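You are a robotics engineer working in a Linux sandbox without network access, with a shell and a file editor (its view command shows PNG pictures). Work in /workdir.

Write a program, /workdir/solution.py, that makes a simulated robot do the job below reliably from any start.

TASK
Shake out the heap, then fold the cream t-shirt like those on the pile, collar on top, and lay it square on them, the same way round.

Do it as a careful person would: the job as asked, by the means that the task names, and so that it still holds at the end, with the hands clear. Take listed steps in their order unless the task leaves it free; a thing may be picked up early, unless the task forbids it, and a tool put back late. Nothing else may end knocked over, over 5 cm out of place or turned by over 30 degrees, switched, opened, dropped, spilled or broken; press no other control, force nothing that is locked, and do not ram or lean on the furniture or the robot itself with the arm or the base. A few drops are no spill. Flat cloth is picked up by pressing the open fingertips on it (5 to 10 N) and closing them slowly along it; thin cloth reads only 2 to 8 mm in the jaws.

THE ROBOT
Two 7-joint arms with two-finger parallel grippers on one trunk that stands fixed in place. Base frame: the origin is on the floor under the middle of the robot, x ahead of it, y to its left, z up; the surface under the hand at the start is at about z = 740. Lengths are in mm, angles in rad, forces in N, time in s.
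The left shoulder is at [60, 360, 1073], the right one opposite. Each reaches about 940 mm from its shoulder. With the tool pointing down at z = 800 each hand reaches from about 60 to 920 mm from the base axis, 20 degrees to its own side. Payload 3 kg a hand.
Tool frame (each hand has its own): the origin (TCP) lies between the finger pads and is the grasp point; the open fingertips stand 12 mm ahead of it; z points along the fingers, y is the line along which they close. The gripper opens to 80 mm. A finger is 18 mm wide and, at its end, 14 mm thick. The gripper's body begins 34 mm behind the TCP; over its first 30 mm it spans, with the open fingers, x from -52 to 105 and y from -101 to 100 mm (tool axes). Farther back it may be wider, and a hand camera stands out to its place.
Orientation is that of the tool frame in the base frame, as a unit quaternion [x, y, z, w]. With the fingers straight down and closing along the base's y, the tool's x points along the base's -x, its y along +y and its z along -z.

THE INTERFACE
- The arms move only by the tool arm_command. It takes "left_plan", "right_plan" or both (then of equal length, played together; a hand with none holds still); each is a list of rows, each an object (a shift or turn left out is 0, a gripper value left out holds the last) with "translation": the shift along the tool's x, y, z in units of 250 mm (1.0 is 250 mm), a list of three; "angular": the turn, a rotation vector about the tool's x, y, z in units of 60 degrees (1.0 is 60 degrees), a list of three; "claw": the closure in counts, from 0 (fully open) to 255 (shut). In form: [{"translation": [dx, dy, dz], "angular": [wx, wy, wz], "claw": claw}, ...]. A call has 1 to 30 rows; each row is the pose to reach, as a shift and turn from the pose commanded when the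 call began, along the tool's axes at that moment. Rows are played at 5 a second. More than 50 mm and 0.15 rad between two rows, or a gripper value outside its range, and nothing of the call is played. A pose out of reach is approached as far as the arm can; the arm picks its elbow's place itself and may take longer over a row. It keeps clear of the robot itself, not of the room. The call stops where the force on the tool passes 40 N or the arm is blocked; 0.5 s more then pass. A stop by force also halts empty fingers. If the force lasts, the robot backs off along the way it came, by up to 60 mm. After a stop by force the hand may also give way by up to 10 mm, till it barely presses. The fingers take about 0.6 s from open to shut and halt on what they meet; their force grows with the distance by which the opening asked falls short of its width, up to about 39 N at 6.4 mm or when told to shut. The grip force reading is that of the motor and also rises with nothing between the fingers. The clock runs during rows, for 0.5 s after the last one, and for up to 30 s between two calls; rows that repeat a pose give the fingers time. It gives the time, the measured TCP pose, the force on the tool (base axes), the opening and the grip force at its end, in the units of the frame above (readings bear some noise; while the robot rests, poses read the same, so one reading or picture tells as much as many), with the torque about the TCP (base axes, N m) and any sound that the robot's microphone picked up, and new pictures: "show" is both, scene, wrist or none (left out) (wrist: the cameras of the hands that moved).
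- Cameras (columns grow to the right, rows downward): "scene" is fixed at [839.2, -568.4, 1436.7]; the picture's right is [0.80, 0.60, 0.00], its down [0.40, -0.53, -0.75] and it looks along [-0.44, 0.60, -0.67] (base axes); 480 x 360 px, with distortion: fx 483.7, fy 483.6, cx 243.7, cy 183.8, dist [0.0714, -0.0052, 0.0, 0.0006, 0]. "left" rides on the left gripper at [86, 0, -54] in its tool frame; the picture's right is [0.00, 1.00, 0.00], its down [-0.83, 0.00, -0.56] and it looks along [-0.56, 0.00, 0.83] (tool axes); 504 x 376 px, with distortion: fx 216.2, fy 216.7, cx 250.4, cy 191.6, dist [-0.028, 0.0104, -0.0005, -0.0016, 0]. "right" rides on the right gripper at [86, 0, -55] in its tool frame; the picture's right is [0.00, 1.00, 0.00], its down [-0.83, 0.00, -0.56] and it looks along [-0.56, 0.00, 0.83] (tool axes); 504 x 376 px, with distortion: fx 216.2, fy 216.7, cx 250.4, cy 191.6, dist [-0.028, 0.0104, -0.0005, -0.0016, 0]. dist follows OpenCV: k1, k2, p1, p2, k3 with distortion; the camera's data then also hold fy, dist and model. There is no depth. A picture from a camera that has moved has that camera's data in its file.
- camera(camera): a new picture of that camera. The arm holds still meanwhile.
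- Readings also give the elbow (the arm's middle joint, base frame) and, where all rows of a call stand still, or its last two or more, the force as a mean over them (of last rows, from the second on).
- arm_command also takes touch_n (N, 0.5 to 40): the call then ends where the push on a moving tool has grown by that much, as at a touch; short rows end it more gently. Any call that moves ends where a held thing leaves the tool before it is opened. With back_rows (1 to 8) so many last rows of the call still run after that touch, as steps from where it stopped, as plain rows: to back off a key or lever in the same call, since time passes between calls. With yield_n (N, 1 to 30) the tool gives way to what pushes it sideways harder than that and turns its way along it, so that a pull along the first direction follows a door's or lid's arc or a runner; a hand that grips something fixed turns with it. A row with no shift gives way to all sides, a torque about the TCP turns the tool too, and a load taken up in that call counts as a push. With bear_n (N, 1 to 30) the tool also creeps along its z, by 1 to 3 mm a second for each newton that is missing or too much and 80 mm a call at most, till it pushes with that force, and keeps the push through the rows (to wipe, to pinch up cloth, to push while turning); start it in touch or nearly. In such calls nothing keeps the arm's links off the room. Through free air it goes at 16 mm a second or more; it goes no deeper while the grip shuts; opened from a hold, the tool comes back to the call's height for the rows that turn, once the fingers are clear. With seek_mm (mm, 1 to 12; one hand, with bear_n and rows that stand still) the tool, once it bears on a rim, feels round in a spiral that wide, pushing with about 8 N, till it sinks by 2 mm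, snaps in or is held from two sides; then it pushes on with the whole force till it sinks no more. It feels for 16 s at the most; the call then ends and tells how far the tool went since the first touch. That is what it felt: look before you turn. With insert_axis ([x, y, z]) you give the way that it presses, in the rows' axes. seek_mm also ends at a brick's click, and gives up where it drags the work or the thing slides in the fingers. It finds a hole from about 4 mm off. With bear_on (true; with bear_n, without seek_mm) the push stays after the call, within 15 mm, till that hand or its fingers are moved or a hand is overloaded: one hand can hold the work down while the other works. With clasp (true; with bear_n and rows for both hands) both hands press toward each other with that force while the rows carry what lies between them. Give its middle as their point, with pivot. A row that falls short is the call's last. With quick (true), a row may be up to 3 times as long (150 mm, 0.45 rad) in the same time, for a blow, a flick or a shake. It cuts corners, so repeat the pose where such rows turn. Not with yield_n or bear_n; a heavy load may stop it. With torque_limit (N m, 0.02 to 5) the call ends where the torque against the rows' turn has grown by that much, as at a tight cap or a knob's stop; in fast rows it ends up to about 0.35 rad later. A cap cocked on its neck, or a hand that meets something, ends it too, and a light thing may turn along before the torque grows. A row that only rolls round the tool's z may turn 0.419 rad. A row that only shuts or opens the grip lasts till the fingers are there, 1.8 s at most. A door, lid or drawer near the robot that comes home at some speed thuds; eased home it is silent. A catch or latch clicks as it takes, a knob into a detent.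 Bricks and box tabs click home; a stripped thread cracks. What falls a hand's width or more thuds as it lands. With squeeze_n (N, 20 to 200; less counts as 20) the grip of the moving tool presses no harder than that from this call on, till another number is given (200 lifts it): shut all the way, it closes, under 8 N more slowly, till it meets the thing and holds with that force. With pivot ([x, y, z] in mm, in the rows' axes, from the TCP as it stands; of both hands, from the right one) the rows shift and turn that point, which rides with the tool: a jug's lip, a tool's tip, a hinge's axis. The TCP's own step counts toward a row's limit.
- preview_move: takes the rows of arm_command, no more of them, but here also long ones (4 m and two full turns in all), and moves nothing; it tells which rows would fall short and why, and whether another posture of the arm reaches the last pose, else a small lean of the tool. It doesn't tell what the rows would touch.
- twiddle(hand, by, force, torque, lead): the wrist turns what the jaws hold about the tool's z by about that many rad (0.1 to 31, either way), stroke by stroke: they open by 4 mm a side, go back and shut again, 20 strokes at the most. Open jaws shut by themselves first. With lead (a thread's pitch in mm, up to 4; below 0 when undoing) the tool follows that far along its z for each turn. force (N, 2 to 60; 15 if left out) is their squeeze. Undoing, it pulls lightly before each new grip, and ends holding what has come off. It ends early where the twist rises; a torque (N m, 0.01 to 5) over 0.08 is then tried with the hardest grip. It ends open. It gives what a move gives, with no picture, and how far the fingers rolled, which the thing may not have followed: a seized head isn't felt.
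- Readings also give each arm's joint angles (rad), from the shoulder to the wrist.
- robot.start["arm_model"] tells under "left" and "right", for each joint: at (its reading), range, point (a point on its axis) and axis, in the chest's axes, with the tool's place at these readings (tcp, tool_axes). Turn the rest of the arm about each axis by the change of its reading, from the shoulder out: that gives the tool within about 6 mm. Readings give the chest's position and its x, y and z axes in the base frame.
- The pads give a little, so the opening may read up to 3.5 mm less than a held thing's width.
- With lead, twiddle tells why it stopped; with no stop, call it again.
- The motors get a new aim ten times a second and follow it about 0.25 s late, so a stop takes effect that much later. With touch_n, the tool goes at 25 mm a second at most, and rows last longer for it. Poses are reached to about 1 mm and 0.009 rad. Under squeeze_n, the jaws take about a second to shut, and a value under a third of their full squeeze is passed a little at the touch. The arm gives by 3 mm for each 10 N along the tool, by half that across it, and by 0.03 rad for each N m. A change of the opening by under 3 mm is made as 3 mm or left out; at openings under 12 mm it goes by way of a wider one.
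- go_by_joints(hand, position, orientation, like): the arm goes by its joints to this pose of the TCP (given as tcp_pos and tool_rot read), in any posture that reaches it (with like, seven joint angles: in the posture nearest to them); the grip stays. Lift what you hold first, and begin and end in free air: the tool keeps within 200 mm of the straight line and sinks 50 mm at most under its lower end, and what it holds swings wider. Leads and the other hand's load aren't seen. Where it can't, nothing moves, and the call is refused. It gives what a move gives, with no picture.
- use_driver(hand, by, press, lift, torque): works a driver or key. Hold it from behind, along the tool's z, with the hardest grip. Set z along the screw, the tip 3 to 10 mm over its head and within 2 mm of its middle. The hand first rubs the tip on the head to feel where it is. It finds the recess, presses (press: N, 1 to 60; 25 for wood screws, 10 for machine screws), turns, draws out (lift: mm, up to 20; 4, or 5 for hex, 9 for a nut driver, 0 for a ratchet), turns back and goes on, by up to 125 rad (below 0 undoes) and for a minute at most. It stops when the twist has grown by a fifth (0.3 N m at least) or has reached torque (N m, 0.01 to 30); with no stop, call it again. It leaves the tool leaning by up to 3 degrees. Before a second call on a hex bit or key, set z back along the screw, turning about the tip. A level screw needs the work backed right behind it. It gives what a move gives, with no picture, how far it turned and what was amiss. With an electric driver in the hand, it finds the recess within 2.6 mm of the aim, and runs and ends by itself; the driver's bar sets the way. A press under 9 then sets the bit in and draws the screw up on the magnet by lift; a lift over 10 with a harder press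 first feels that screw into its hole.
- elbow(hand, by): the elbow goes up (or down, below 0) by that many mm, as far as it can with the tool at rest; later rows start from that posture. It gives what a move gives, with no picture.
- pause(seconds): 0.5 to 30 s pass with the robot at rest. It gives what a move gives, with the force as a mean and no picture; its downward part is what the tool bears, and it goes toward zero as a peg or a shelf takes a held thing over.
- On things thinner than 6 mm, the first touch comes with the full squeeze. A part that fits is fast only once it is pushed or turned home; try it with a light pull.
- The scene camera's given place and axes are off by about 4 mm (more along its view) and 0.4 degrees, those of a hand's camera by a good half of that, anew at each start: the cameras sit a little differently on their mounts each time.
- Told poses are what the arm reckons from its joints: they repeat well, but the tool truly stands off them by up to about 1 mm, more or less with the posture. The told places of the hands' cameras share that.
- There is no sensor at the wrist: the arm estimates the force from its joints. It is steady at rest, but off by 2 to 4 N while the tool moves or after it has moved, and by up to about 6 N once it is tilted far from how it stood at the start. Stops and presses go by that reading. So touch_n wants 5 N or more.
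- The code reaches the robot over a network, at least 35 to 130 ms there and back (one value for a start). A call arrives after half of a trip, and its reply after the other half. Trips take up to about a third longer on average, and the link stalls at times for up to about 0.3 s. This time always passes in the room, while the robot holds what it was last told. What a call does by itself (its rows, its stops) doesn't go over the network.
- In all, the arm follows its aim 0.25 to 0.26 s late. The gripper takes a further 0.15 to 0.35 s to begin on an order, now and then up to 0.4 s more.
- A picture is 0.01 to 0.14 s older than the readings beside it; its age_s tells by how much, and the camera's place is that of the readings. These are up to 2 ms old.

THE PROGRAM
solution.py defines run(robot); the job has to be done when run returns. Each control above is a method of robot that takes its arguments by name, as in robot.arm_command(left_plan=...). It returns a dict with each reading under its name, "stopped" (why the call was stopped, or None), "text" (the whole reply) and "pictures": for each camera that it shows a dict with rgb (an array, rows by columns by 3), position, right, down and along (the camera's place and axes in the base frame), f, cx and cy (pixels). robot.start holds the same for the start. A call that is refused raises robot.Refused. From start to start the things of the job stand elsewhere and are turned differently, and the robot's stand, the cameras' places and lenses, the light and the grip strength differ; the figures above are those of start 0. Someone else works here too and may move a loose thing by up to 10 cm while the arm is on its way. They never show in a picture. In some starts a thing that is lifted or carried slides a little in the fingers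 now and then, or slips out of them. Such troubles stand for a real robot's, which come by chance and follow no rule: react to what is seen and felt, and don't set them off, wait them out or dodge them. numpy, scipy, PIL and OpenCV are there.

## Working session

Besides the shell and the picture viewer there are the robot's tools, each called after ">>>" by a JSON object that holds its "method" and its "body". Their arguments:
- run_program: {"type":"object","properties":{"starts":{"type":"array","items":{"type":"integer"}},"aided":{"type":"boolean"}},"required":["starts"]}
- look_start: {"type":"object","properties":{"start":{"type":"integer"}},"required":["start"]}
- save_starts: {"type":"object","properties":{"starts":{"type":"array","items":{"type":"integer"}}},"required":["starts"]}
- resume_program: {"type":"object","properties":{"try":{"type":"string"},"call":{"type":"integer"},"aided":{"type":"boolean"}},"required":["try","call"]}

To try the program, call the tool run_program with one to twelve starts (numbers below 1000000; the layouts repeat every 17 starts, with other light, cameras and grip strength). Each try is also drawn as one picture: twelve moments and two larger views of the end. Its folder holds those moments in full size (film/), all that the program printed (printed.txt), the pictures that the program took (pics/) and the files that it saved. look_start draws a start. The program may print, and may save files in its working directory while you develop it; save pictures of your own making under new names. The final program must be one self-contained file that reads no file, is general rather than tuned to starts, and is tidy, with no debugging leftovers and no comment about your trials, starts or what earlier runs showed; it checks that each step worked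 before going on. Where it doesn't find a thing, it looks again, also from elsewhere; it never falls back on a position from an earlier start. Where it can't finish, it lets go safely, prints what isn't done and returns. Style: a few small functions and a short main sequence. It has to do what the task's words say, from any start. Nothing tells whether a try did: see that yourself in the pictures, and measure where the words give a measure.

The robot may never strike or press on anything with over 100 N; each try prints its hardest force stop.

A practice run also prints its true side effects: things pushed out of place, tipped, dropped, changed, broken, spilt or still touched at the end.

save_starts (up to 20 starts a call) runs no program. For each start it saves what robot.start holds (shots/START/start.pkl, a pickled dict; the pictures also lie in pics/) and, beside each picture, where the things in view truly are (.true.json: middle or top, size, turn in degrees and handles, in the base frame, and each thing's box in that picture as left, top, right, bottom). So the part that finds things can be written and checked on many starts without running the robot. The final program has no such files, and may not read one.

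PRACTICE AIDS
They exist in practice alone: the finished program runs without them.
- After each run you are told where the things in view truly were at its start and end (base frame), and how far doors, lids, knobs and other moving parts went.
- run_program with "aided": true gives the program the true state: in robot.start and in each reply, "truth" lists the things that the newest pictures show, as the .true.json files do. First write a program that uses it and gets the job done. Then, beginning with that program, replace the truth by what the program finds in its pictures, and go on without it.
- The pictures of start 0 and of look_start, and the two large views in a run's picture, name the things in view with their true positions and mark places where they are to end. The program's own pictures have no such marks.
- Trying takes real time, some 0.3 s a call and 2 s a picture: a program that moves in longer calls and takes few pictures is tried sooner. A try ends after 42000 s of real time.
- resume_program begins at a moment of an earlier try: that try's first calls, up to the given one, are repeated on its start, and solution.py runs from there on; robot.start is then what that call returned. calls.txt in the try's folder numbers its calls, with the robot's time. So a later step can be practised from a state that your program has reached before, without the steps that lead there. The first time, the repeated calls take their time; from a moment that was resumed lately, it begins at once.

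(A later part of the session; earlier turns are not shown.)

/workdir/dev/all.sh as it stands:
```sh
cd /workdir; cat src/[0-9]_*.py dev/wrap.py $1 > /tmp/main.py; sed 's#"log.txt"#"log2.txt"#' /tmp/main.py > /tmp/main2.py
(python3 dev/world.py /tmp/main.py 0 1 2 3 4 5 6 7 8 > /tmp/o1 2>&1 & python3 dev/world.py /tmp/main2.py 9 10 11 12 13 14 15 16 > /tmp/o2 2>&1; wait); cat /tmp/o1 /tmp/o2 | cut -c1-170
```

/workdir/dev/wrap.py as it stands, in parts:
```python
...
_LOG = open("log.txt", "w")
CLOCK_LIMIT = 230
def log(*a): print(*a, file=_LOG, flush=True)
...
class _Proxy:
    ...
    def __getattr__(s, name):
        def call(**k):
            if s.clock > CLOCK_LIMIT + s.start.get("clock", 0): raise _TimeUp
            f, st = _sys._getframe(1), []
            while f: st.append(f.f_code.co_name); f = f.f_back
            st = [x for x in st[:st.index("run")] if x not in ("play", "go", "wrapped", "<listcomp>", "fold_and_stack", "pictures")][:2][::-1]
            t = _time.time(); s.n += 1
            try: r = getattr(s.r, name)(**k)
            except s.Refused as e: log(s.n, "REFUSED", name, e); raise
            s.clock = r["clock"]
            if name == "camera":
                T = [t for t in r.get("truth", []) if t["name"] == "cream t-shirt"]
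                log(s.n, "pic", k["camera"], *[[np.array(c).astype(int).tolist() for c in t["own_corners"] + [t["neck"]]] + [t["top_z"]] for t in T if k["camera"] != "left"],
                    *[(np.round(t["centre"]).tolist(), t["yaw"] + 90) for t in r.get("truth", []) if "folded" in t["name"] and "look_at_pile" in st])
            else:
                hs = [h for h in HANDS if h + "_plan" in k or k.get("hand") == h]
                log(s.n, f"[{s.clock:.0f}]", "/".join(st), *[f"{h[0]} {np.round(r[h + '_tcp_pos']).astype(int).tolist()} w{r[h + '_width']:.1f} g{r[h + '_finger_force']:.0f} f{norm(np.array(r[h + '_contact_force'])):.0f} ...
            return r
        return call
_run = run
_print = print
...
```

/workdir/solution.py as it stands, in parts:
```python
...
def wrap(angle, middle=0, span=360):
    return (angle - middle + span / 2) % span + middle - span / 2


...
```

>>> {"method": "run_program", "body": {"starts": [170,171,173,175,178,186,172,177,179,180,183,184], "aided": true}}

```text
start 170: the program crashed; ended at 3 s after 2 calls; force stops 0; side effects: none; picture: runs/021_start170/film.png
truly, at the start (base frame, mm): cream t-shirt middle [598.0, -161.0, 773.0], its own corners (two of the hem, then the upper outer ends) [[569.0, -204.0, 775.0], [561.0, -180.0, 741.0], [608.0, -122.0, 741.0], [614.0, -280.0, 751.0]], the middle of its top edge [661.0, -173.0, 742.0], 17% lying open; small blue lily panel middle [594.0, 285.0, 800.0], turned -90.0 degrees; small red jug panel middle [664.0, 313.0, 800.0], turned -90.0 degrees; folded cream t-shirt middle [543.0, -515.0, 771.0], turned -81.0 degrees; folded cream t-shirt middle [555.0, -504.0, 750.0], turned -84.0 degrees
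truly, at the end (base frame, mm): cream t-shirt middle [598.0, -161.0, 773.0], its own corners (two of the hem, then the upper outer ends) [[569.0, -204.0, 775.0], [561.0, -180.0, 741.0], [608.0, -122.0, 741.0], [614.0, -280.0, 751.0]], the middle of its top edge [661.0, -173.0, 742.0], 17% lying open; small green olive panel middle [524.0, 257.0, 800.0], turned -90.0 degrees; brass finial nut middle [434.0, 325.0, 754.0], turned 90.0 degrees; brass finial nut middle [434.0, 260.0, 754.0], turned 90.0 degrees; small blue lily panel middle [594.0, 285.0, 800.0], turned -90.0 degrees; folded cream t-shirt middle [543.0, -515.0, 771.0], turned -81.0 degrees
Traceback (most recent call last):
  File "solution.py", line 831, in run
    try: _run(_Proxy(robot))
         ~~~~^^^^^^^^^^^^^^^
  File "solution.py", line 774, in run
    table = table or survey(arms)
                     ~~~~~~^^^^^^
  File "solution.py", line 800, in wrapped
    r = f(*a, **k); log("   *", name, _short(r)); return r
  File "solution.py", line 517, in survey
    pics = arms.pictures({"left": (vec(370, 330 + aside, 1150), tool(0, 8, 180)),
  File "solution.py", line 221, in pictures
    return [self.robot.camera(camera=h)["pictures"][h] for h in station]
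            ~~~~~~~~~~~~~~~~~^^^^^^^^^^
  File "solution.py", line 815, in call
    s.clock = r["clock"]
              ~^^^^^^^^^
KeyError: 'clock'

start 171: the program crashed; ended at 3 s after 2 calls; force stops 0; side effects: none; picture: runs/021_start171/film.png
truly, at the start (base frame, mm): cream t-shirt middle [592.0, -62.0, 773.0], its own corners (two of the hem, then the upper outer ends) [[581.0, -112.0, 775.0], [565.0, -93.0, 741.0], [587.0, -21.0, 741.0], [651.0, -166.0, 751.0]], the middle of its top edge [654.0, -49.0, 742.0], 18% lying open; folded cream t-shirt middle [478.0, -438.0, 771.0], turned -108.0 degrees; folded cream t-shirt middle [487.0, -437.0, 750.0], turned -111.0 degrees; small blue lily panel middle [494.0, 385.0, 800.0], turned -90.0 degrees; small green olive panel middle [424.0, 357.0, 800.0], turned -90.0 degrees; small red jug panel middle [564.0, 413.0, 800.0], turned -90.0 degrees
truly, at the end (base frame, mm): cream t-shirt middle [592.0, -62.0, 773.0], its own corners (two of the hem, then the upper outer ends) [[581.0, -112.0, 775.0], [565.0, -93.0, 741.0], [587.0, -21.0, 741.0], [651.0, -166.0, 751.0]], the middle of its top edge [654.0, -49.0, 742.0], 18% lying open; small green olive panel middle [424.0, 357.0, 800.0], turned -90.0 degrees; small blue lily panel middle [494.0, 385.0, 800.0], turned -90.0 degrees; brass finial nut middle [334.0, 360.0, 754.0], turned 90.0 degrees; folded cream t-shirt middle [478.0, -438.0, 771.0], turned -108.0 degrees; small red jug panel middle [564.0, 413.0, 800.0], turned -90.0 degrees; brass finial nut middle [334.0, 425.0, 754.0], turned 90.0 degrees; folded cream t-shirt middle [487.0, -437.0, 750.0], turned -111.0 degrees
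Traceback (most recent call last):
  File "solution.py", line 831, in run
    try: _run(_Proxy(robot))
         ~~~~^^^^^^^^^^^^^^^
  File "solution.py", line 774, in run
    table = table or survey(arms)
                     ~~~~~~^^^^^^
  File "solution.py", line 800, in wrapped
    r = f(*a, **k); log("   *", name, _short(r)); return r
  File "solution.py", line 517, in survey
    pics = arms.pictures({"left": (vec(370, 330 + aside, 1150), tool(0, 8, 180)),
  File "solution.py", line 221, in pictures
    return [self.robot.camera(camera=h)["pictures"][h] for h in station]
            ~~~~~~~~~~~~~~~~~^^^^^^^^^^
  File "solution.py", line 815, in call
    s.clock = r["clock"]
              ~^^^^^^^^^
KeyError: 'clock'

start 173: the program crashed; ended at 3 s after 2 calls; force stops 0; side effects: none; picture: runs/021_start173/film.png
truly, at the start (base frame, mm): cream t-shirt middle [589.0, -283.0, 773.0], its own corners (two of the hem, then the upper outer ends) [[555.0, -322.0, 775.0], [550.0, -297.0, 741.0], [604.0, -245.0, 741.0], [590.0, -403.0, 751.0]], the middle of its top edge [649.0, -302.0, 742.0], 17% lying open; small blue lily panel middle [544.0, 235.0, 800.0], turned -90.0 degrees; small green olive panel middle [474.0, 207.0, 800.0], turned -90.0 degrees; small red jug panel middle [614.0, 263.0, 800.0], turned -90.0 degrees; folded cream t-shirt middle [481.0, -605.0, 771.0], turned -97.0 degrees; folded cream t-shirt middle [491.0, -608.0, 750.0], turned -99.0 degrees; brass finial nut middle [384.0, 210.0, 754.0], turned 90.0 degrees; brass finial nut middle [384.0, 275.0, 754.0], turned 90.0 degrees
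truly, at the end (base frame, mm): cream t-shirt middle [589.0, -283.0, 773.0], its own corners (two of the hem, then the upper outer ends) [[555.0, -322.0, 775.0], [550.0, -297.0, 741.0], [604.0, -245.0, 741.0], [590.0, -403.0, 751.0]], the middle of its top edge [649.0, -302.0, 742.0], 17% lying open; small green olive panel middle [474.0, 207.0, 800.0], turned -90.0 degrees; small blue lily panel middle [544.0, 235.0, 800.0], turned -90.0 degrees; brass finial nut middle [384.0, 275.0, 754.0], turned 90.0 degrees; brass finial nut middle [384.0, 210.0, 754.0], turned 90.0 degrees; small red jug panel middle [614.0, 263.0, 800.0], turned -90.0 degrees; gilt cornice middle [419.0, 490.0, 748.0], turned -90.0 degrees
Traceback (most recent call last):
  File "solution.py", line 831, in run
    try: _run(_Proxy(robot))
         ~~~~^^^^^^^^^^^^^^^
  File "solution.py", line 774, in run
    table = table or survey(arms)
                     ~~~~~~^^^^^^
  File "solution.py", line 800, in wrapped
    r = f(*a, **k); log("   *", name, _short(r)); return r
  File "solution.py", line 517, in survey
    pics = arms.pictures({"left": (vec(370, 330 + aside, 1150), tool(0, 8, 180)),
  File "solution.py", line 221, in pictures
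    return [self.robot.camera(camera=h)["pictures"][h] for h in station]
            ~~~~~~~~~~~~~~~~~^^^^^^^^^^
  File "solution.py", line 815, in call
    s.clock = r["clock"]
              ~^^^^^^^^^
KeyError: 'clock'

start 175: the program crashed; ended at 3 s after 2 calls; force stops 0; side effects: none; picture: runs/021_start175/film.png
truly, at the start (base frame, mm): cream t-shirt middle [598.0, -161.0, 773.0], its own corners (two of the hem, then the upper outer ends) [[583.0, -211.0, 775.0], [568.0, -191.0, 741.0], [595.0, -121.0, 741.0], [650.0, -269.0, 751.0]], the middle of its top edge [660.0, -152.0, 742.0], 18% lying open; small green olive panel middle [474.0, 307.0, 800.0], turned -90.0 degrees; brass finial nut middle [384.0, 310.0, 754.0], turned 90.0 degrees; small blue lily panel middle [544.0, 335.0, 800.0], turned -90.0 degrees
truly, at the end (base frame, mm): cream t-shirt middle [598.0, -161.0, 773.0], its own corners (two of the hem, then the upper outer ends) [[583.0, -211.0, 775.0], [568.0, -191.0, 741.0], [595.0, -121.0, 741.0], [650.0, -269.0, 751.0]], the middle of its top edge [660.0, -152.0, 742.0], 18% lying open; small green olive panel middle [474.0, 307.0, 800.0], turned -90.0 degrees; small blue lily panel middle [544.0, 335.0, 800.0], turned -90.0 degrees; brass finial nut middle [384.0, 310.0, 754.0], turned 90.0 degrees; brass finial nut middle [384.0, 375.0, 754.0], turned 90.0 degrees; small red jug panel middle [614.0, 363.0, 800.0], turned -90.0 degrees
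Traceback (most recent call last):
  File "solution.py", line 831, in run
    try: _run(_Proxy(robot))
         ~~~~^^^^^^^^^^^^^^^
  File "solution.py", line 774, in run
    table = table or survey(arms)
                     ~~~~~~^^^^^^
  File "solution.py", line 800, in wrapped
    r = f(*a, **k); log("   *", name, _short(r)); return r
  File "solution.py", line 517, in survey
    pics = arms.pictures({"left": (vec(370, 330 + aside, 1150), tool(0, 8, 180)),
  File "solution.py", line 221, in pictures
    return [self.robot.camera(camera=h)["pictures"][h] for h in station]
            ~~~~~~~~~~~~~~~~~^^^^^^^^^^
  File "solution.py", line 815, in call
    s.clock = r["clock"]
              ~^^^^^^^^^
KeyError: 'clock'

start 178: the program crashed; ended at 3 s after 2 calls; force stops 0; side effects: none; picture: runs/021_start178/film.png
truly, at the start (base frame, mm): cream t-shirt middle [591.0, -298.0, 773.0], its own corners (two of the hem, then the upper outer ends) [[575.0, -347.0, 775.0], [561.0, -327.0, 741.0], [589.0, -257.0, 741.0], [640.0, -407.0, 751.0]], the middle of its top edge [654.0, -291.0, 742.0], 17% lying open; small green olive panel middle [524.0, 157.0, 800.0], turned -90.0 degrees; small blue lily panel middle [594.0, 185.0, 800.0], turned -90.0 degrees; small red jug panel middle [664.0, 213.0, 800.0], turned -90.0 degrees; brass finial nut middle [434.0, 160.0, 754.0], turned 90.0 degrees; brass finial nut middle [434.0, 225.0, 754.0], turned 90.0 degrees
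truly, at the end (base frame, mm): cream t-shirt middle [591.0, -298.0, 773.0], its own corners (two of the hem, then the upper outer ends) [[575.0, -347.0, 775.0], [561.0, -327.0, 741.0], [589.0, -257.0, 741.0], [640.0, -407.0, 751.0]], the middle of its top edge [654.0, -291.0, 742.0], 17% lying open; brass finial nut middle [434.0, 225.0, 754.0], turned 90.0 degrees; small green olive panel middle [524.0, 157.0, 800.0], turned -90.0 degrees; gilt gable middle [399.0, 500.0, 767.0], turned -90.0 degrees; gilt cornice middle [469.0, 440.0, 748.0], turned -90.0 degrees; brass finial nut middle [434.0, 160.0, 754.0], turned 90.0 degrees; small blue lily panel middle [594.0, 185.0, 800.0], turned -90.0 degrees
Traceback (most recent call last):
  File "solution.py", line 831, in run
    try: _run(_Proxy(robot))
         ~~~~^^^^^^^^^^^^^^^
  File "solution.py", line 774, in run
    table = table or survey(arms)
                     ~~~~~~^^^^^^
  File "solution.py", line 800, in wrapped
    r = f(*a, **k); log("   *", name, _short(r)); return r
  File "solution.py", line 517, in survey
    pics = arms.pictures({"left": (vec(370, 330 + aside, 1150), tool(0, 8, 180)),
  File "solution.py", line 221, in pictures
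    return [self.robot.camera(camera=h)["pictures"][h] for h in station]
            ~~~~~~~~~~~~~~~~~^^^^^^^^^^
  File "solution.py", line 815, in call
    s.clock = r["clock"]
              ~^^^^^^^^^
KeyError: 'clock'

start 186: the program crashed; ended at 3 s after 2 calls; force stops 0; side effects: none; picture: runs/021_start186/film.png
truly, at the start (base frame, mm): cream t-shirt middle [524.0, -61.0, 773.0], its own corners (two of the hem, then the upper outer ends) [[492.0, -102.0, 775.0], [486.0, -77.0, 741.0], [537.0, -23.0, 741.0], [531.0, -181.0, 751.0]], the middle of its top edge [586.0, -77.0, 742.0], 18% lying open; small red jug panel middle [564.0, 413.0, 800.0], turned -90.0 degrees; folded cream t-shirt middle [498.0, -436.0, 771.0], turned -104.0 degrees; folded cream t-shirt middle [508.0, -438.0, 750.0], turned -107.0 degrees
truly, at the end (base frame, mm): cream t-shirt middle [524.0, -61.0, 773.0], its own corners (two of the hem, then the upper outer ends) [[492.0, -102.0, 775.0], [486.0, -77.0, 741.0], [537.0, -23.0, 741.0], [531.0, -181.0, 751.0]], the middle of its top edge [586.0, -77.0, 742.0], 18% lying open; small green olive panel middle [424.0, 357.0, 800.0], turned -90.0 degrees; small blue lily panel middle [494.0, 385.0, 800.0], turned -90.0 degrees; brass finial nut middle [334.0, 360.0, 754.0], turned 90.0 degrees; folded cream t-shirt middle [498.0, -436.0, 771.0], turned -104.0 degrees; small red jug panel middle [564.0, 413.0, 800.0], turned -90.0 degrees; brass finial nut middle [334.0, 425.0, 754.0], turned 90.0 degrees; folded cream t-shirt middle [508.0, -438.0, 750.0], turned -107.0 degrees
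Traceback (most recent call last):
  File "solution.py", line 831, in run
    try: _run(_Proxy(robot))
         ~~~~^^^^^^^^^^^^^^^
  File "solution.py", line 774, in run
    table = table or survey(arms)
                     ~~~~~~^^^^^^
  File "solution.py", line 800, in wrapped
    r = f(*a, **k); log("   *", name, _short(r)); return r
  File "solution.py", line 517, in survey
    pics = arms.pictures({"left": (vec(370, 330 + aside, 1150), tool(0, 8, 180)),
  File "solution.py", line 221, in pictures
    return [self.robot.camera(camera=h)["pictures"][h] for h in station]
            ~~~~~~~~~~~~~~~~~^^^^^^^^^^
  File "solution.py", line 815, in call
    s.clock = r["clock"]
              ~^^^^^^^^^
KeyError: 'clock'

start 172: the program crashed; ended at 3 s after 2 calls; force stops 0; side effects: none; picture: runs/021_start172/film.png
truly, at the start (base frame, mm): cream t-shirt middle [604.0, 213.0, 773.0], its own corners (two of the hem, then the upper outer ends) [[599.0, 162.0, 775.0], [580.0, 179.0, 741.0], [594.0, 253.0, 741.0], [675.0, 117.0, 751.0]], the middle of its top edge [664.0, 234.0, 742.0], 17% lying open; small green olive panel middle [474.0, 657.0, 800.0], turned -90.0 degrees; folded cream t-shirt middle [531.0, -205.0, 771.0], turned -100.0 degrees; folded cream t-shirt middle [540.0, -210.0, 750.0], turned -102.0 degrees; brass finial nut middle [384.0, 660.0, 754.0], turned 90.0 degrees; small blue lily panel middle [544.0, 685.0, 800.0], turned -90.0 degrees; brass finial nut middle [384.0, 725.0, 754.0], turned 90.0 degrees; small red jug panel middle [614.0, 713.0, 800.0], turned -90.0 degrees
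truly, at the end (base frame, mm): cream t-shirt middle [604.0, 213.0, 773.0], its own corners (two of the hem, then the upper outer ends) [[599.0, 162.0, 775.0], [580.0, 179.0, 741.0], [594.0, 253.0, 741.0], [675.0, 117.0, 751.0]], the middle of its top edge [664.0, 234.0, 742.0], 17% lying open; folded cream t-shirt middle [531.0, -205.0, 771.0], turned -100.0 degrees; folded cream t-shirt middle [540.0, -210.0, 750.0], turned -102.0 degrees
Traceback (most recent call last):
  File "solution.py", line 831, in run
    try: _run(_Proxy(robot))
         ~~~~^^^^^^^^^^^^^^^
  File "solution.py", line 774, in run
    table = table or survey(arms)
                     ~~~~~~^^^^^^
  File "solution.py", line 800, in wrapped
    r = f(*a, **k); log("   *", name, _short(r)); return r
  File "solution.py", line 517, in survey
    pics = arms.pictures({"left": (vec(370, 330 + aside, 1150), tool(0, 8, 180)),
  File "solution.py", line 221, in pictures
    return [self.robot.camera(camera=h)["pictures"][h] for h in station]
            ~~~~~~~~~~~~~~~~~^^^^^^^^^^
  File "solution.py", line 815, in call
    s.clock = r["clock"]
              ~^^^^^^^^^
KeyError: 'clock'

start 177: the program crashed; ended at 3 s after 2 calls; force stops 0; side effects: none; picture: runs/021_start177/film.png
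truly, at the start (base frame, mm): cream t-shirt middle [585.0, 279.0, 773.0], its own corners (two of the hem, then the upper outer ends) [[545.0, 246.0, 775.0], [544.0, 271.0, 741.0], [605.0, 314.0, 741.0], [567.0, 160.0, 751.0]], the middle of its top edge [642.0, 251.0, 742.0], 18% lying open; folded cream t-shirt middle [482.0, -125.0, 771.0], turned -111.0 degrees; folded cream t-shirt middle [492.0, -123.0, 750.0], turned -114.0 degrees; small green olive panel middle [424.0, 707.0, 800.0], turned -90.0 degrees; small blue lily panel middle [494.0, 735.0, 800.0], turned -90.0 degrees; brass finial nut middle [334.0, 710.0, 754.0], turned 90.0 degrees; small red jug panel middle [564.0, 763.0, 800.0], turned -90.0 degrees
truly, at the end (base frame, mm): cream t-shirt middle [585.0, 279.0, 773.0], its own corners (two of the hem, then the upper outer ends) [[545.0, 246.0, 775.0], [544.0, 271.0, 741.0], [605.0, 314.0, 741.0], [567.0, 160.0, 751.0]], the middle of its top edge [642.0, 251.0, 742.0], 18% lying open; folded cream t-shirt middle [482.0, -125.0, 771.0], turned -111.0 degrees; folded cream t-shirt middle [492.0, -123.0, 750.0], turned -114.0 degrees
Traceback (most recent call last):
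  File "solution.py", line 831, in run
    try: _run(_Proxy(robot))
         ~~~~^^^^^^^^^^^^^^^
  File "solution.py", line 774, in run
    table = table or survey(arms)
                     ~~~~~~^^^^^^
  File "solution.py", line 800, in wrapped
    r = f(*a, **k); log("   *", name, _short(r)); return r
  File "solution.py", line 517, in survey
    pics = arms.pictures({"left": (vec(370, 330 + aside, 1150), tool(0, 8, 180)),
  File "solution.py", line 221, in pictures
    return [self.robot.camera(camera=h)["pictures"][h] for h in station]
            ~~~~~~~~~~~~~~~~~^^^^^^^^^^
  File "solution.py", line 815, in call
    s.clock = r["clock"]
              ~^^^^^^^^^
KeyError: 'clock'

start 179: the program crashed; ended at 3 s after 2 calls; force stops 0; side effects: none; picture: runs/021_start179/film.png
truly, at the start (base frame, mm): cream t-shirt middle [507.0, 130.0, 773.0], its own corners (two of the hem, then the upper outer ends) [[482.0, 85.0, 775.0], [472.0, 109.0, 741.0], [514.0, 170.0, 741.0], [533.0, 13.0, 751.0]], the middle of its top edge [570.0, 124.0, 742.0], 18% lying open; folded cream t-shirt middle [498.0, -287.0, 771.0], turned -71.0 degrees; folded cream t-shirt middle [507.0, -275.0, 750.0], turned -73.0 degrees; small green olive panel middle [424.0, 607.0, 800.0], turned -90.0 degrees; small blue lily panel middle [494.0, 635.0, 800.0], turned -90.0 degrees; brass finial nut middle [334.0, 610.0, 754.0], turned 90.0 degrees; small red jug panel middle [564.0, 663.0, 800.0], turned -90.0 degrees
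truly, at the end (base frame, mm): cream t-shirt middle [507.0, 130.0, 773.0], its own corners (two of the hem, then the upper outer ends) [[482.0, 85.0, 775.0], [472.0, 109.0, 741.0], [514.0, 170.0, 741.0], [533.0, 13.0, 751.0]], the middle of its top edge [570.0, 124.0, 742.0], 18% lying open; folded cream t-shirt middle [498.0, -287.0, 771.0], turned -71.0 degrees; folded cream t-shirt middle [507.0, -275.0, 750.0], turned -73.0 degrees; small green olive panel middle [424.0, 607.0, 800.0], turned -90.0 degrees
Traceback (most recent call last):
  File "solution.py", line 831, in run
    try: _run(_Proxy(robot))
         ~~~~^^^^^^^^^^^^^^^
  File "solution.py", line 774, in run
    table = table or survey(arms)
                     ~~~~~~^^^^^^
  File "solution.py", line 800, in wrapped
    r = f(*a, **k); log("   *", name, _short(r)); return r
  File "solution.py", line 517, in survey
    pics = arms.pictures({"left": (vec(370, 330 + aside, 1150), tool(0, 8, 180)),
  File "solution.py", line 221, in pictures
    return [self.robot.camera(camera=h)["pictures"][h] for h in station]
            ~~~~~~~~~~~~~~~~~^^^^^^^^^^
  File "solution.py", line 815, in call
    s.clock = r["clock"]
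              ~^^^^^^^^^
KeyError: 'clock'

start 180: the program crashed; ended at 3 s after 2 calls; force stops 0; side effects: none; picture: runs/021_start180/film.png
truly, at the start (base frame, mm): cream t-shirt middle [544.0, 329.0, 773.0], its own corners (two of the hem, then the upper outer ends) [[525.0, 281.0, 775.0], [512.0, 302.0, 741.0], [544.0, 370.0, 741.0], [586.0, 217.0, 751.0]], the middle of its top edge [607.0, 333.0, 742.0], 18% lying open; folded cream t-shirt middle [598.0, -57.0, 771.0], turned -69.0 degrees; folded cream t-shirt middle [606.0, -46.0, 750.0], turned -71.0 degrees; small green olive panel middle [424.0, 707.0, 800.0], turned -90.0 degrees; brass finial nut middle [334.0, 710.0, 754.0], turned 90.0 degrees; small blue lily panel middle [494.0, 735.0, 800.0], turned -90.0 degrees
truly, at the end (base frame, mm): cream t-shirt middle [544.0, 329.0, 773.0], its own corners (two of the hem, then the upper outer ends) [[525.0, 281.0, 775.0], [512.0, 302.0, 741.0], [544.0, 370.0, 741.0], [586.0, 217.0, 751.0]], the middle of its top edge [607.0, 333.0, 742.0], 18% lying open
Traceback (most recent call last):
  File "solution.py", line 831, in run
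    try: _run(_Proxy(robot))
         ~~~~^^^^^^^^^^^^^^^
  File "solution.py", line 774, in run
    table = table or survey(arms)
                     ~~~~~~^^^^^^
  File "solution.py", line 800, in wrapped
    r = f(*a, **k); log("   *", name, _short(r)); return r
  File "solution.py", line 517, in survey
    pics = arms.pictures({"left": (vec(370, 330 + aside, 1150), tool(0, 8, 180)),
  File "solution.py", line 221, in pictures
    return [self.robot.camera(camera=h)["pictures"][h] for h in station]
            ~~~~~~~~~~~~~~~~~^^^^^^^^^^
  File "solution.py", line 815, in call
    s.clock = r["clock"]
              ~^^^^^^^^^
KeyError: 'clock'

start 183: the program crashed; ended at 3 s after 2 calls; force stops 0; side effects: none; picture: runs/021_start183/film.png
truly, at the start (base frame, mm): cream t-shirt middle [559.0, 141.0, 773.0], its own corners (two of the hem, then the upper outer ends) [[535.0, 95.0, 775.0], [524.0, 118.0, 741.0], [564.0, 181.0, 741.0], [588.0, 24.0, 751.0]], the middle of its top edge [622.0, 137.0, 742.0], 18% lying open; small green olive panel middle [424.0, 557.0, 800.0], turned -90.0 degrees; small blue lily panel middle [494.0, 585.0, 800.0], turned -90.0 degrees; small red jug panel middle [564.0, 613.0, 800.0], turned -90.0 degrees; folded cream t-shirt middle [419.0, -190.0, 771.0], turned -108.0 degrees; folded cream t-shirt middle [428.0, -190.0, 750.0], turned -110.0 degrees
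truly, at the end (base frame, mm): cream t-shirt middle [559.0, 141.0, 773.0], its own corners (two of the hem, then the upper outer ends) [[535.0, 95.0, 775.0], [524.0, 118.0, 741.0], [564.0, 181.0, 741.0], [588.0, 24.0, 751.0]], the middle of its top edge [622.0, 137.0, 742.0], 18% lying open; folded cream t-shirt middle [419.0, -190.0, 771.0], turned -108.0 degrees; folded cream t-shirt middle [428.0, -190.0, 750.0], turned -110.0 degrees; small green olive panel middle [424.0, 557.0, 800.0], turned -90.0 degrees
Traceback (most recent call last):
  File "solution.py", line 831, in run
    try: _run(_Proxy(robot))
         ~~~~^^^^^^^^^^^^^^^
  File "solution.py", line 774, in run
    table = table or survey(arms)
                     ~~~~~~^^^^^^
  File "solution.py", line 800, in wrapped
    r = f(*a, **k); log("   *", name, _short(r)); return r
  File "solution.py", line 517, in survey
    pics = arms.pictures({"left": (vec(370, 330 + aside, 1150), tool(0, 8, 180)),
  File "solution.py", line 221, in pictures
    return [self.robot.camera(camera=h)["pictures"][h] for h in station]
            ~~~~~~~~~~~~~~~~~^^^^^^^^^^
  File "solution.py", line 815, in call
    s.clock = r["clock"]
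              ~^^^^^^^^^
KeyError: 'clock'

start 184: the program crashed; ended at 2 s after 2 calls; force stops 0; side effects: none; picture: runs/021_start184/film.png
truly, at the start (base frame, mm): cream t-shirt middle [547.0, 103.0, 773.0], its own corners (two of the hem, then the upper outer ends) [[536.0, 53.0, 775.0], [520.0, 71.0, 741.0], [541.0, 143.0, 741.0], [607.0, -1.0, 751.0]], the middle of its top edge [608.0, 117.0, 742.0], 17% lying open; small green olive panel middle [424.0, 557.0, 800.0], turned -90.0 degrees; small blue lily panel middle [494.0, 585.0, 800.0], turned -90.0 degrees; small red jug panel middle [564.0, 613.0, 800.0], turned -90.0 degrees; folded cream t-shirt middle [544.0, -327.0, 771.0], turned -78.0 degrees; folded cream t-shirt middle [555.0, -315.0, 750.0], turned -81.0 degrees
truly, at the end (base frame, mm): cream t-shirt middle [547.0, 103.0, 773.0], its own corners (two of the hem, then the upper outer ends) [[536.0, 53.0, 775.0], [520.0, 71.0, 741.0], [541.0, 143.0, 741.0], [607.0, -1.0, 751.0]], the middle of its top edge [608.0, 117.0, 742.0], 17% lying open; folded cream t-shirt middle [544.0, -327.0, 771.0], turned -78.0 degrees; folded cream t-shirt middle [555.0, -315.0, 750.0], turned -81.0 degrees; small green olive panel middle [424.0, 557.0, 800.0], turned -90.0 degrees
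Traceback (most recent call last):
  File "solution.py", line 831, in run
    try: _run(_Proxy(robot))
         ~~~~^^^^^^^^^^^^^^^
  File "solution.py", line 774, in run
    table = table or survey(arms)
                     ~~~~~~^^^^^^
  File "solution.py", line 800, in wrapped
    r = f(*a, **k); log("   *", name, _short(r)); return r
  File "solution.py", line 517, in survey
    pics = arms.pictures({"left": (vec(370, 330 + aside, 1150), tool(0, 8, 180)),
  File "solution.py", line 221, in pictures
    return [self.robot.camera(camera=h)["pictures"][h] for h in station]
            ~~~~~~~~~~~~~~~~~^^^^^^^^^^
  File "solution.py", line 815, in call
    s.clock = r["clock"]
              ~^^^^^^^^^
KeyError: 'clock'
```

```bash
cd /workdir && python3 - <<'E'
s=open('dev/wrap.py').read()
s=s.replace('''            s.clock = r["clock"]
            if name == "camera":''','''            s.clock = r.get("clock", s.clock)
            try: s.note(name, k, r, st)
            except Exception as e: log("log failed", repr(e))
            return r
        return call
    def note(s, name, k, r, st):
            if name == "camera":''')
s=s.replace('''(r["stopped"] or "")[:140])
            return r
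        return call
''','''(r["stopped"] or "")[:140])
''')
open('dev/wrap.py','w').write(s)
E
sed -n 18,50p dev/wrap.py; cat src/[0-9]_*.py dev/wrap.py dev/x1.py | sed 's/^CLOCK_LIMIT = 230/CLOCK_LIMIT = 16/' > solution.py; python3 dev/world.py solution.py 2
```

```text
    globals()[name] = wrapped
for _n in "survey find_box find_tip find_collar find_flat plan_flat look_at_shirt".split(): _traced(_n)
class _TimeUp(BaseException): pass
class _Proxy:
    def __init__(s, robot): s.r, s.start, s.Refused, s.n, s.clock = robot, robot.start, robot.Refused, 0, 0
    def __getattr__(s, name):
        def call(**k):
            if s.clock > CLOCK_LIMIT + s.start.get("clock", 0): raise _TimeUp
            f, st = _sys._getframe(1), []
            while f: st.append(f.f_code.co_name); f = f.f_back
            st = [x for x in st[:st.index("run")] if x not in ("play", "go", "wrapped", "<listcomp>", "fold_and_stack", "pictures")][:2][::-1]
            t = _time.time(); s.n += 1
            try: r = getattr(s.r, name)(**k)
            except s.Refused as e: log(s.n, "REFUSED", name, e); raise
            s.clock = r.get("clock", s.clock)
            try: s.note(name, k, r, st)
            except Exception as e: log("log failed", repr(e))
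            return r
        return call
    def note(s, name, k, r, st):
            if name == "camera":
                T = [t for t in r.get("truth", []) if t["name"] == "cream t-shirt"]
                log(s.n, "pic", k["camera"], *[[np.array(c).astype(int).tolist() for c in t["own_corners"] + [t["neck"]]] + [t["top_z"]] for t in T if k["camera"] != "left"],
                    *[(np.round(t["centre"]).tolist(), t["yaw"] + 90) for t in r.get("truth", []) if "folded" in t["name"] and "look_at_pile" in st])
            else:
                hs = [h for h in HANDS if h + "_plan" in k or k.get("hand") == h]
                log(s.n, f"[{s.clock:.0f}]", "/".join(st), *[f"{h[0]} {np.round(r[h + '_tcp_pos']).astype(int).tolist()} w{r[h + '_width']:.1f} g{r[h + '_finger_force']:.0f} f{norm(np.array(r[h + '_contact_force'])):.0f}" for h in hs], (r["stopped"] or "")[:140])
_run = run
_print = print
def print(*a, **k):
    _print(*a, **k)
    if "file" not in k: log("!!", *a)
def run(robot):
time limit of the harness
start 2: 16s 11 calls
```

>>> {"method": "run_program", "body": {"starts": [172], "aided": true}}

```text
start 172: the program ran to its end; ended at 16 s after 10 calls; force stops 0; side effects: smock is still touched; picture: runs/022_start172/film.png
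truly, at the start (base frame, mm): cream t-shirt middle [604.0, 213.0, 773.0], its own corners (two of the hem, then the upper outer ends) [[599.0, 162.0, 775.0], [580.0, 179.0, 741.0], [594.0, 253.0, 741.0], [675.0, 117.0, 751.0]], the middle of its top edge [664.0, 234.0, 742.0], 17% lying open; small green olive panel middle [474.0, 657.0, 800.0], turned -90.0 degrees; folded cream t-shirt middle [531.0, -205.0, 771.0], turned -100.0 degrees; folded cream t-shirt middle [540.0, -210.0, 750.0], turned -102.0 degrees; brass finial nut middle [384.0, 660.0, 754.0], turned 90.0 degrees; small blue lily panel middle [544.0, 685.0, 800.0], turned -90.0 degrees; brass finial nut middle [384.0, 725.0, 754.0], turned 90.0 degrees; small red jug panel middle [614.0, 713.0, 800.0], turned -90.0 degrees
truly, at the end (base frame, mm): cream t-shirt middle [604.0, 213.0, 773.0], its own corners (two of the hem, then the upper outer ends) [[599.0, 162.0, 775.0], [580.0, 179.0, 741.0], [594.0, 253.0, 741.0], [675.0, 116.0, 751.0]], the middle of its top edge [664.0, 234.0, 742.0], 17% lying open; folded cream t-shirt middle [540.0, -210.0, 750.0], turned -102.0 degrees; folded cream t-shirt middle [531.0, -205.0, 771.0], turned -100.0 degrees
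time limit of the harness
```

```bash
cd /workdir && cat runs/022_start172/log.txt; cat src/[0-9]_*.py dev/wrap.py dev/x1.py > solution.py
```

```text
1 [3] survey l [371, 330, 1150] w80.1 g0 f1 r [440, -300, 1149] w80.1 g0 f1 
2 pic left
3 pic right [[599, 162, 775], [580, 179, 741], [594, 253, 741], [675, 117, 751], [664, 234, 742], 832.0]
4 [5] survey/look_at_pile r [561, -213, 1080] w80.1 g0 f2 
5 pic right [[599, 162, 775], [580, 179, 741], [594, 253, 741], [675, 117, 751], [664, 234, 742], 832.0] ([531.0, -205.0, 771.0], -10.0) ([540.0, -210.0, 750.0], -12.0)
   * find_box ([529.5, -205.1, -9.5], 201.6, 228.8)
   * survey front 288.0 left 610.0 pile [ 529.5 -205.1   -9.5] shirt [626. 211.]
VARIANT slide False
6 [8] shake_out/look_at_shirt l [561, 400, 1080] w80.1 g0 f3 r [559, 21, 1080] w80.1 g0 f2 
7 pic left
8 pic right [[599, 162, 775], [580, 179, 741], [594, 253, 741], [675, 117, 751], [664, 234, 742], 832.0]
   * look_at_shirt (, <area 27084>)
   * find_collar ([560.0, 128.2, 227.8], 12.5)
   * find_tip ([676.2, 135.5], 123.7)
9 [11] shake_by_tip/take_tip r [448, -300, 1121] w80.1 g0 f1 
10 [16] take_tip/pinch l [675, 136, 768] w54.9 g0 f1 
!! time limit of the harness
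```

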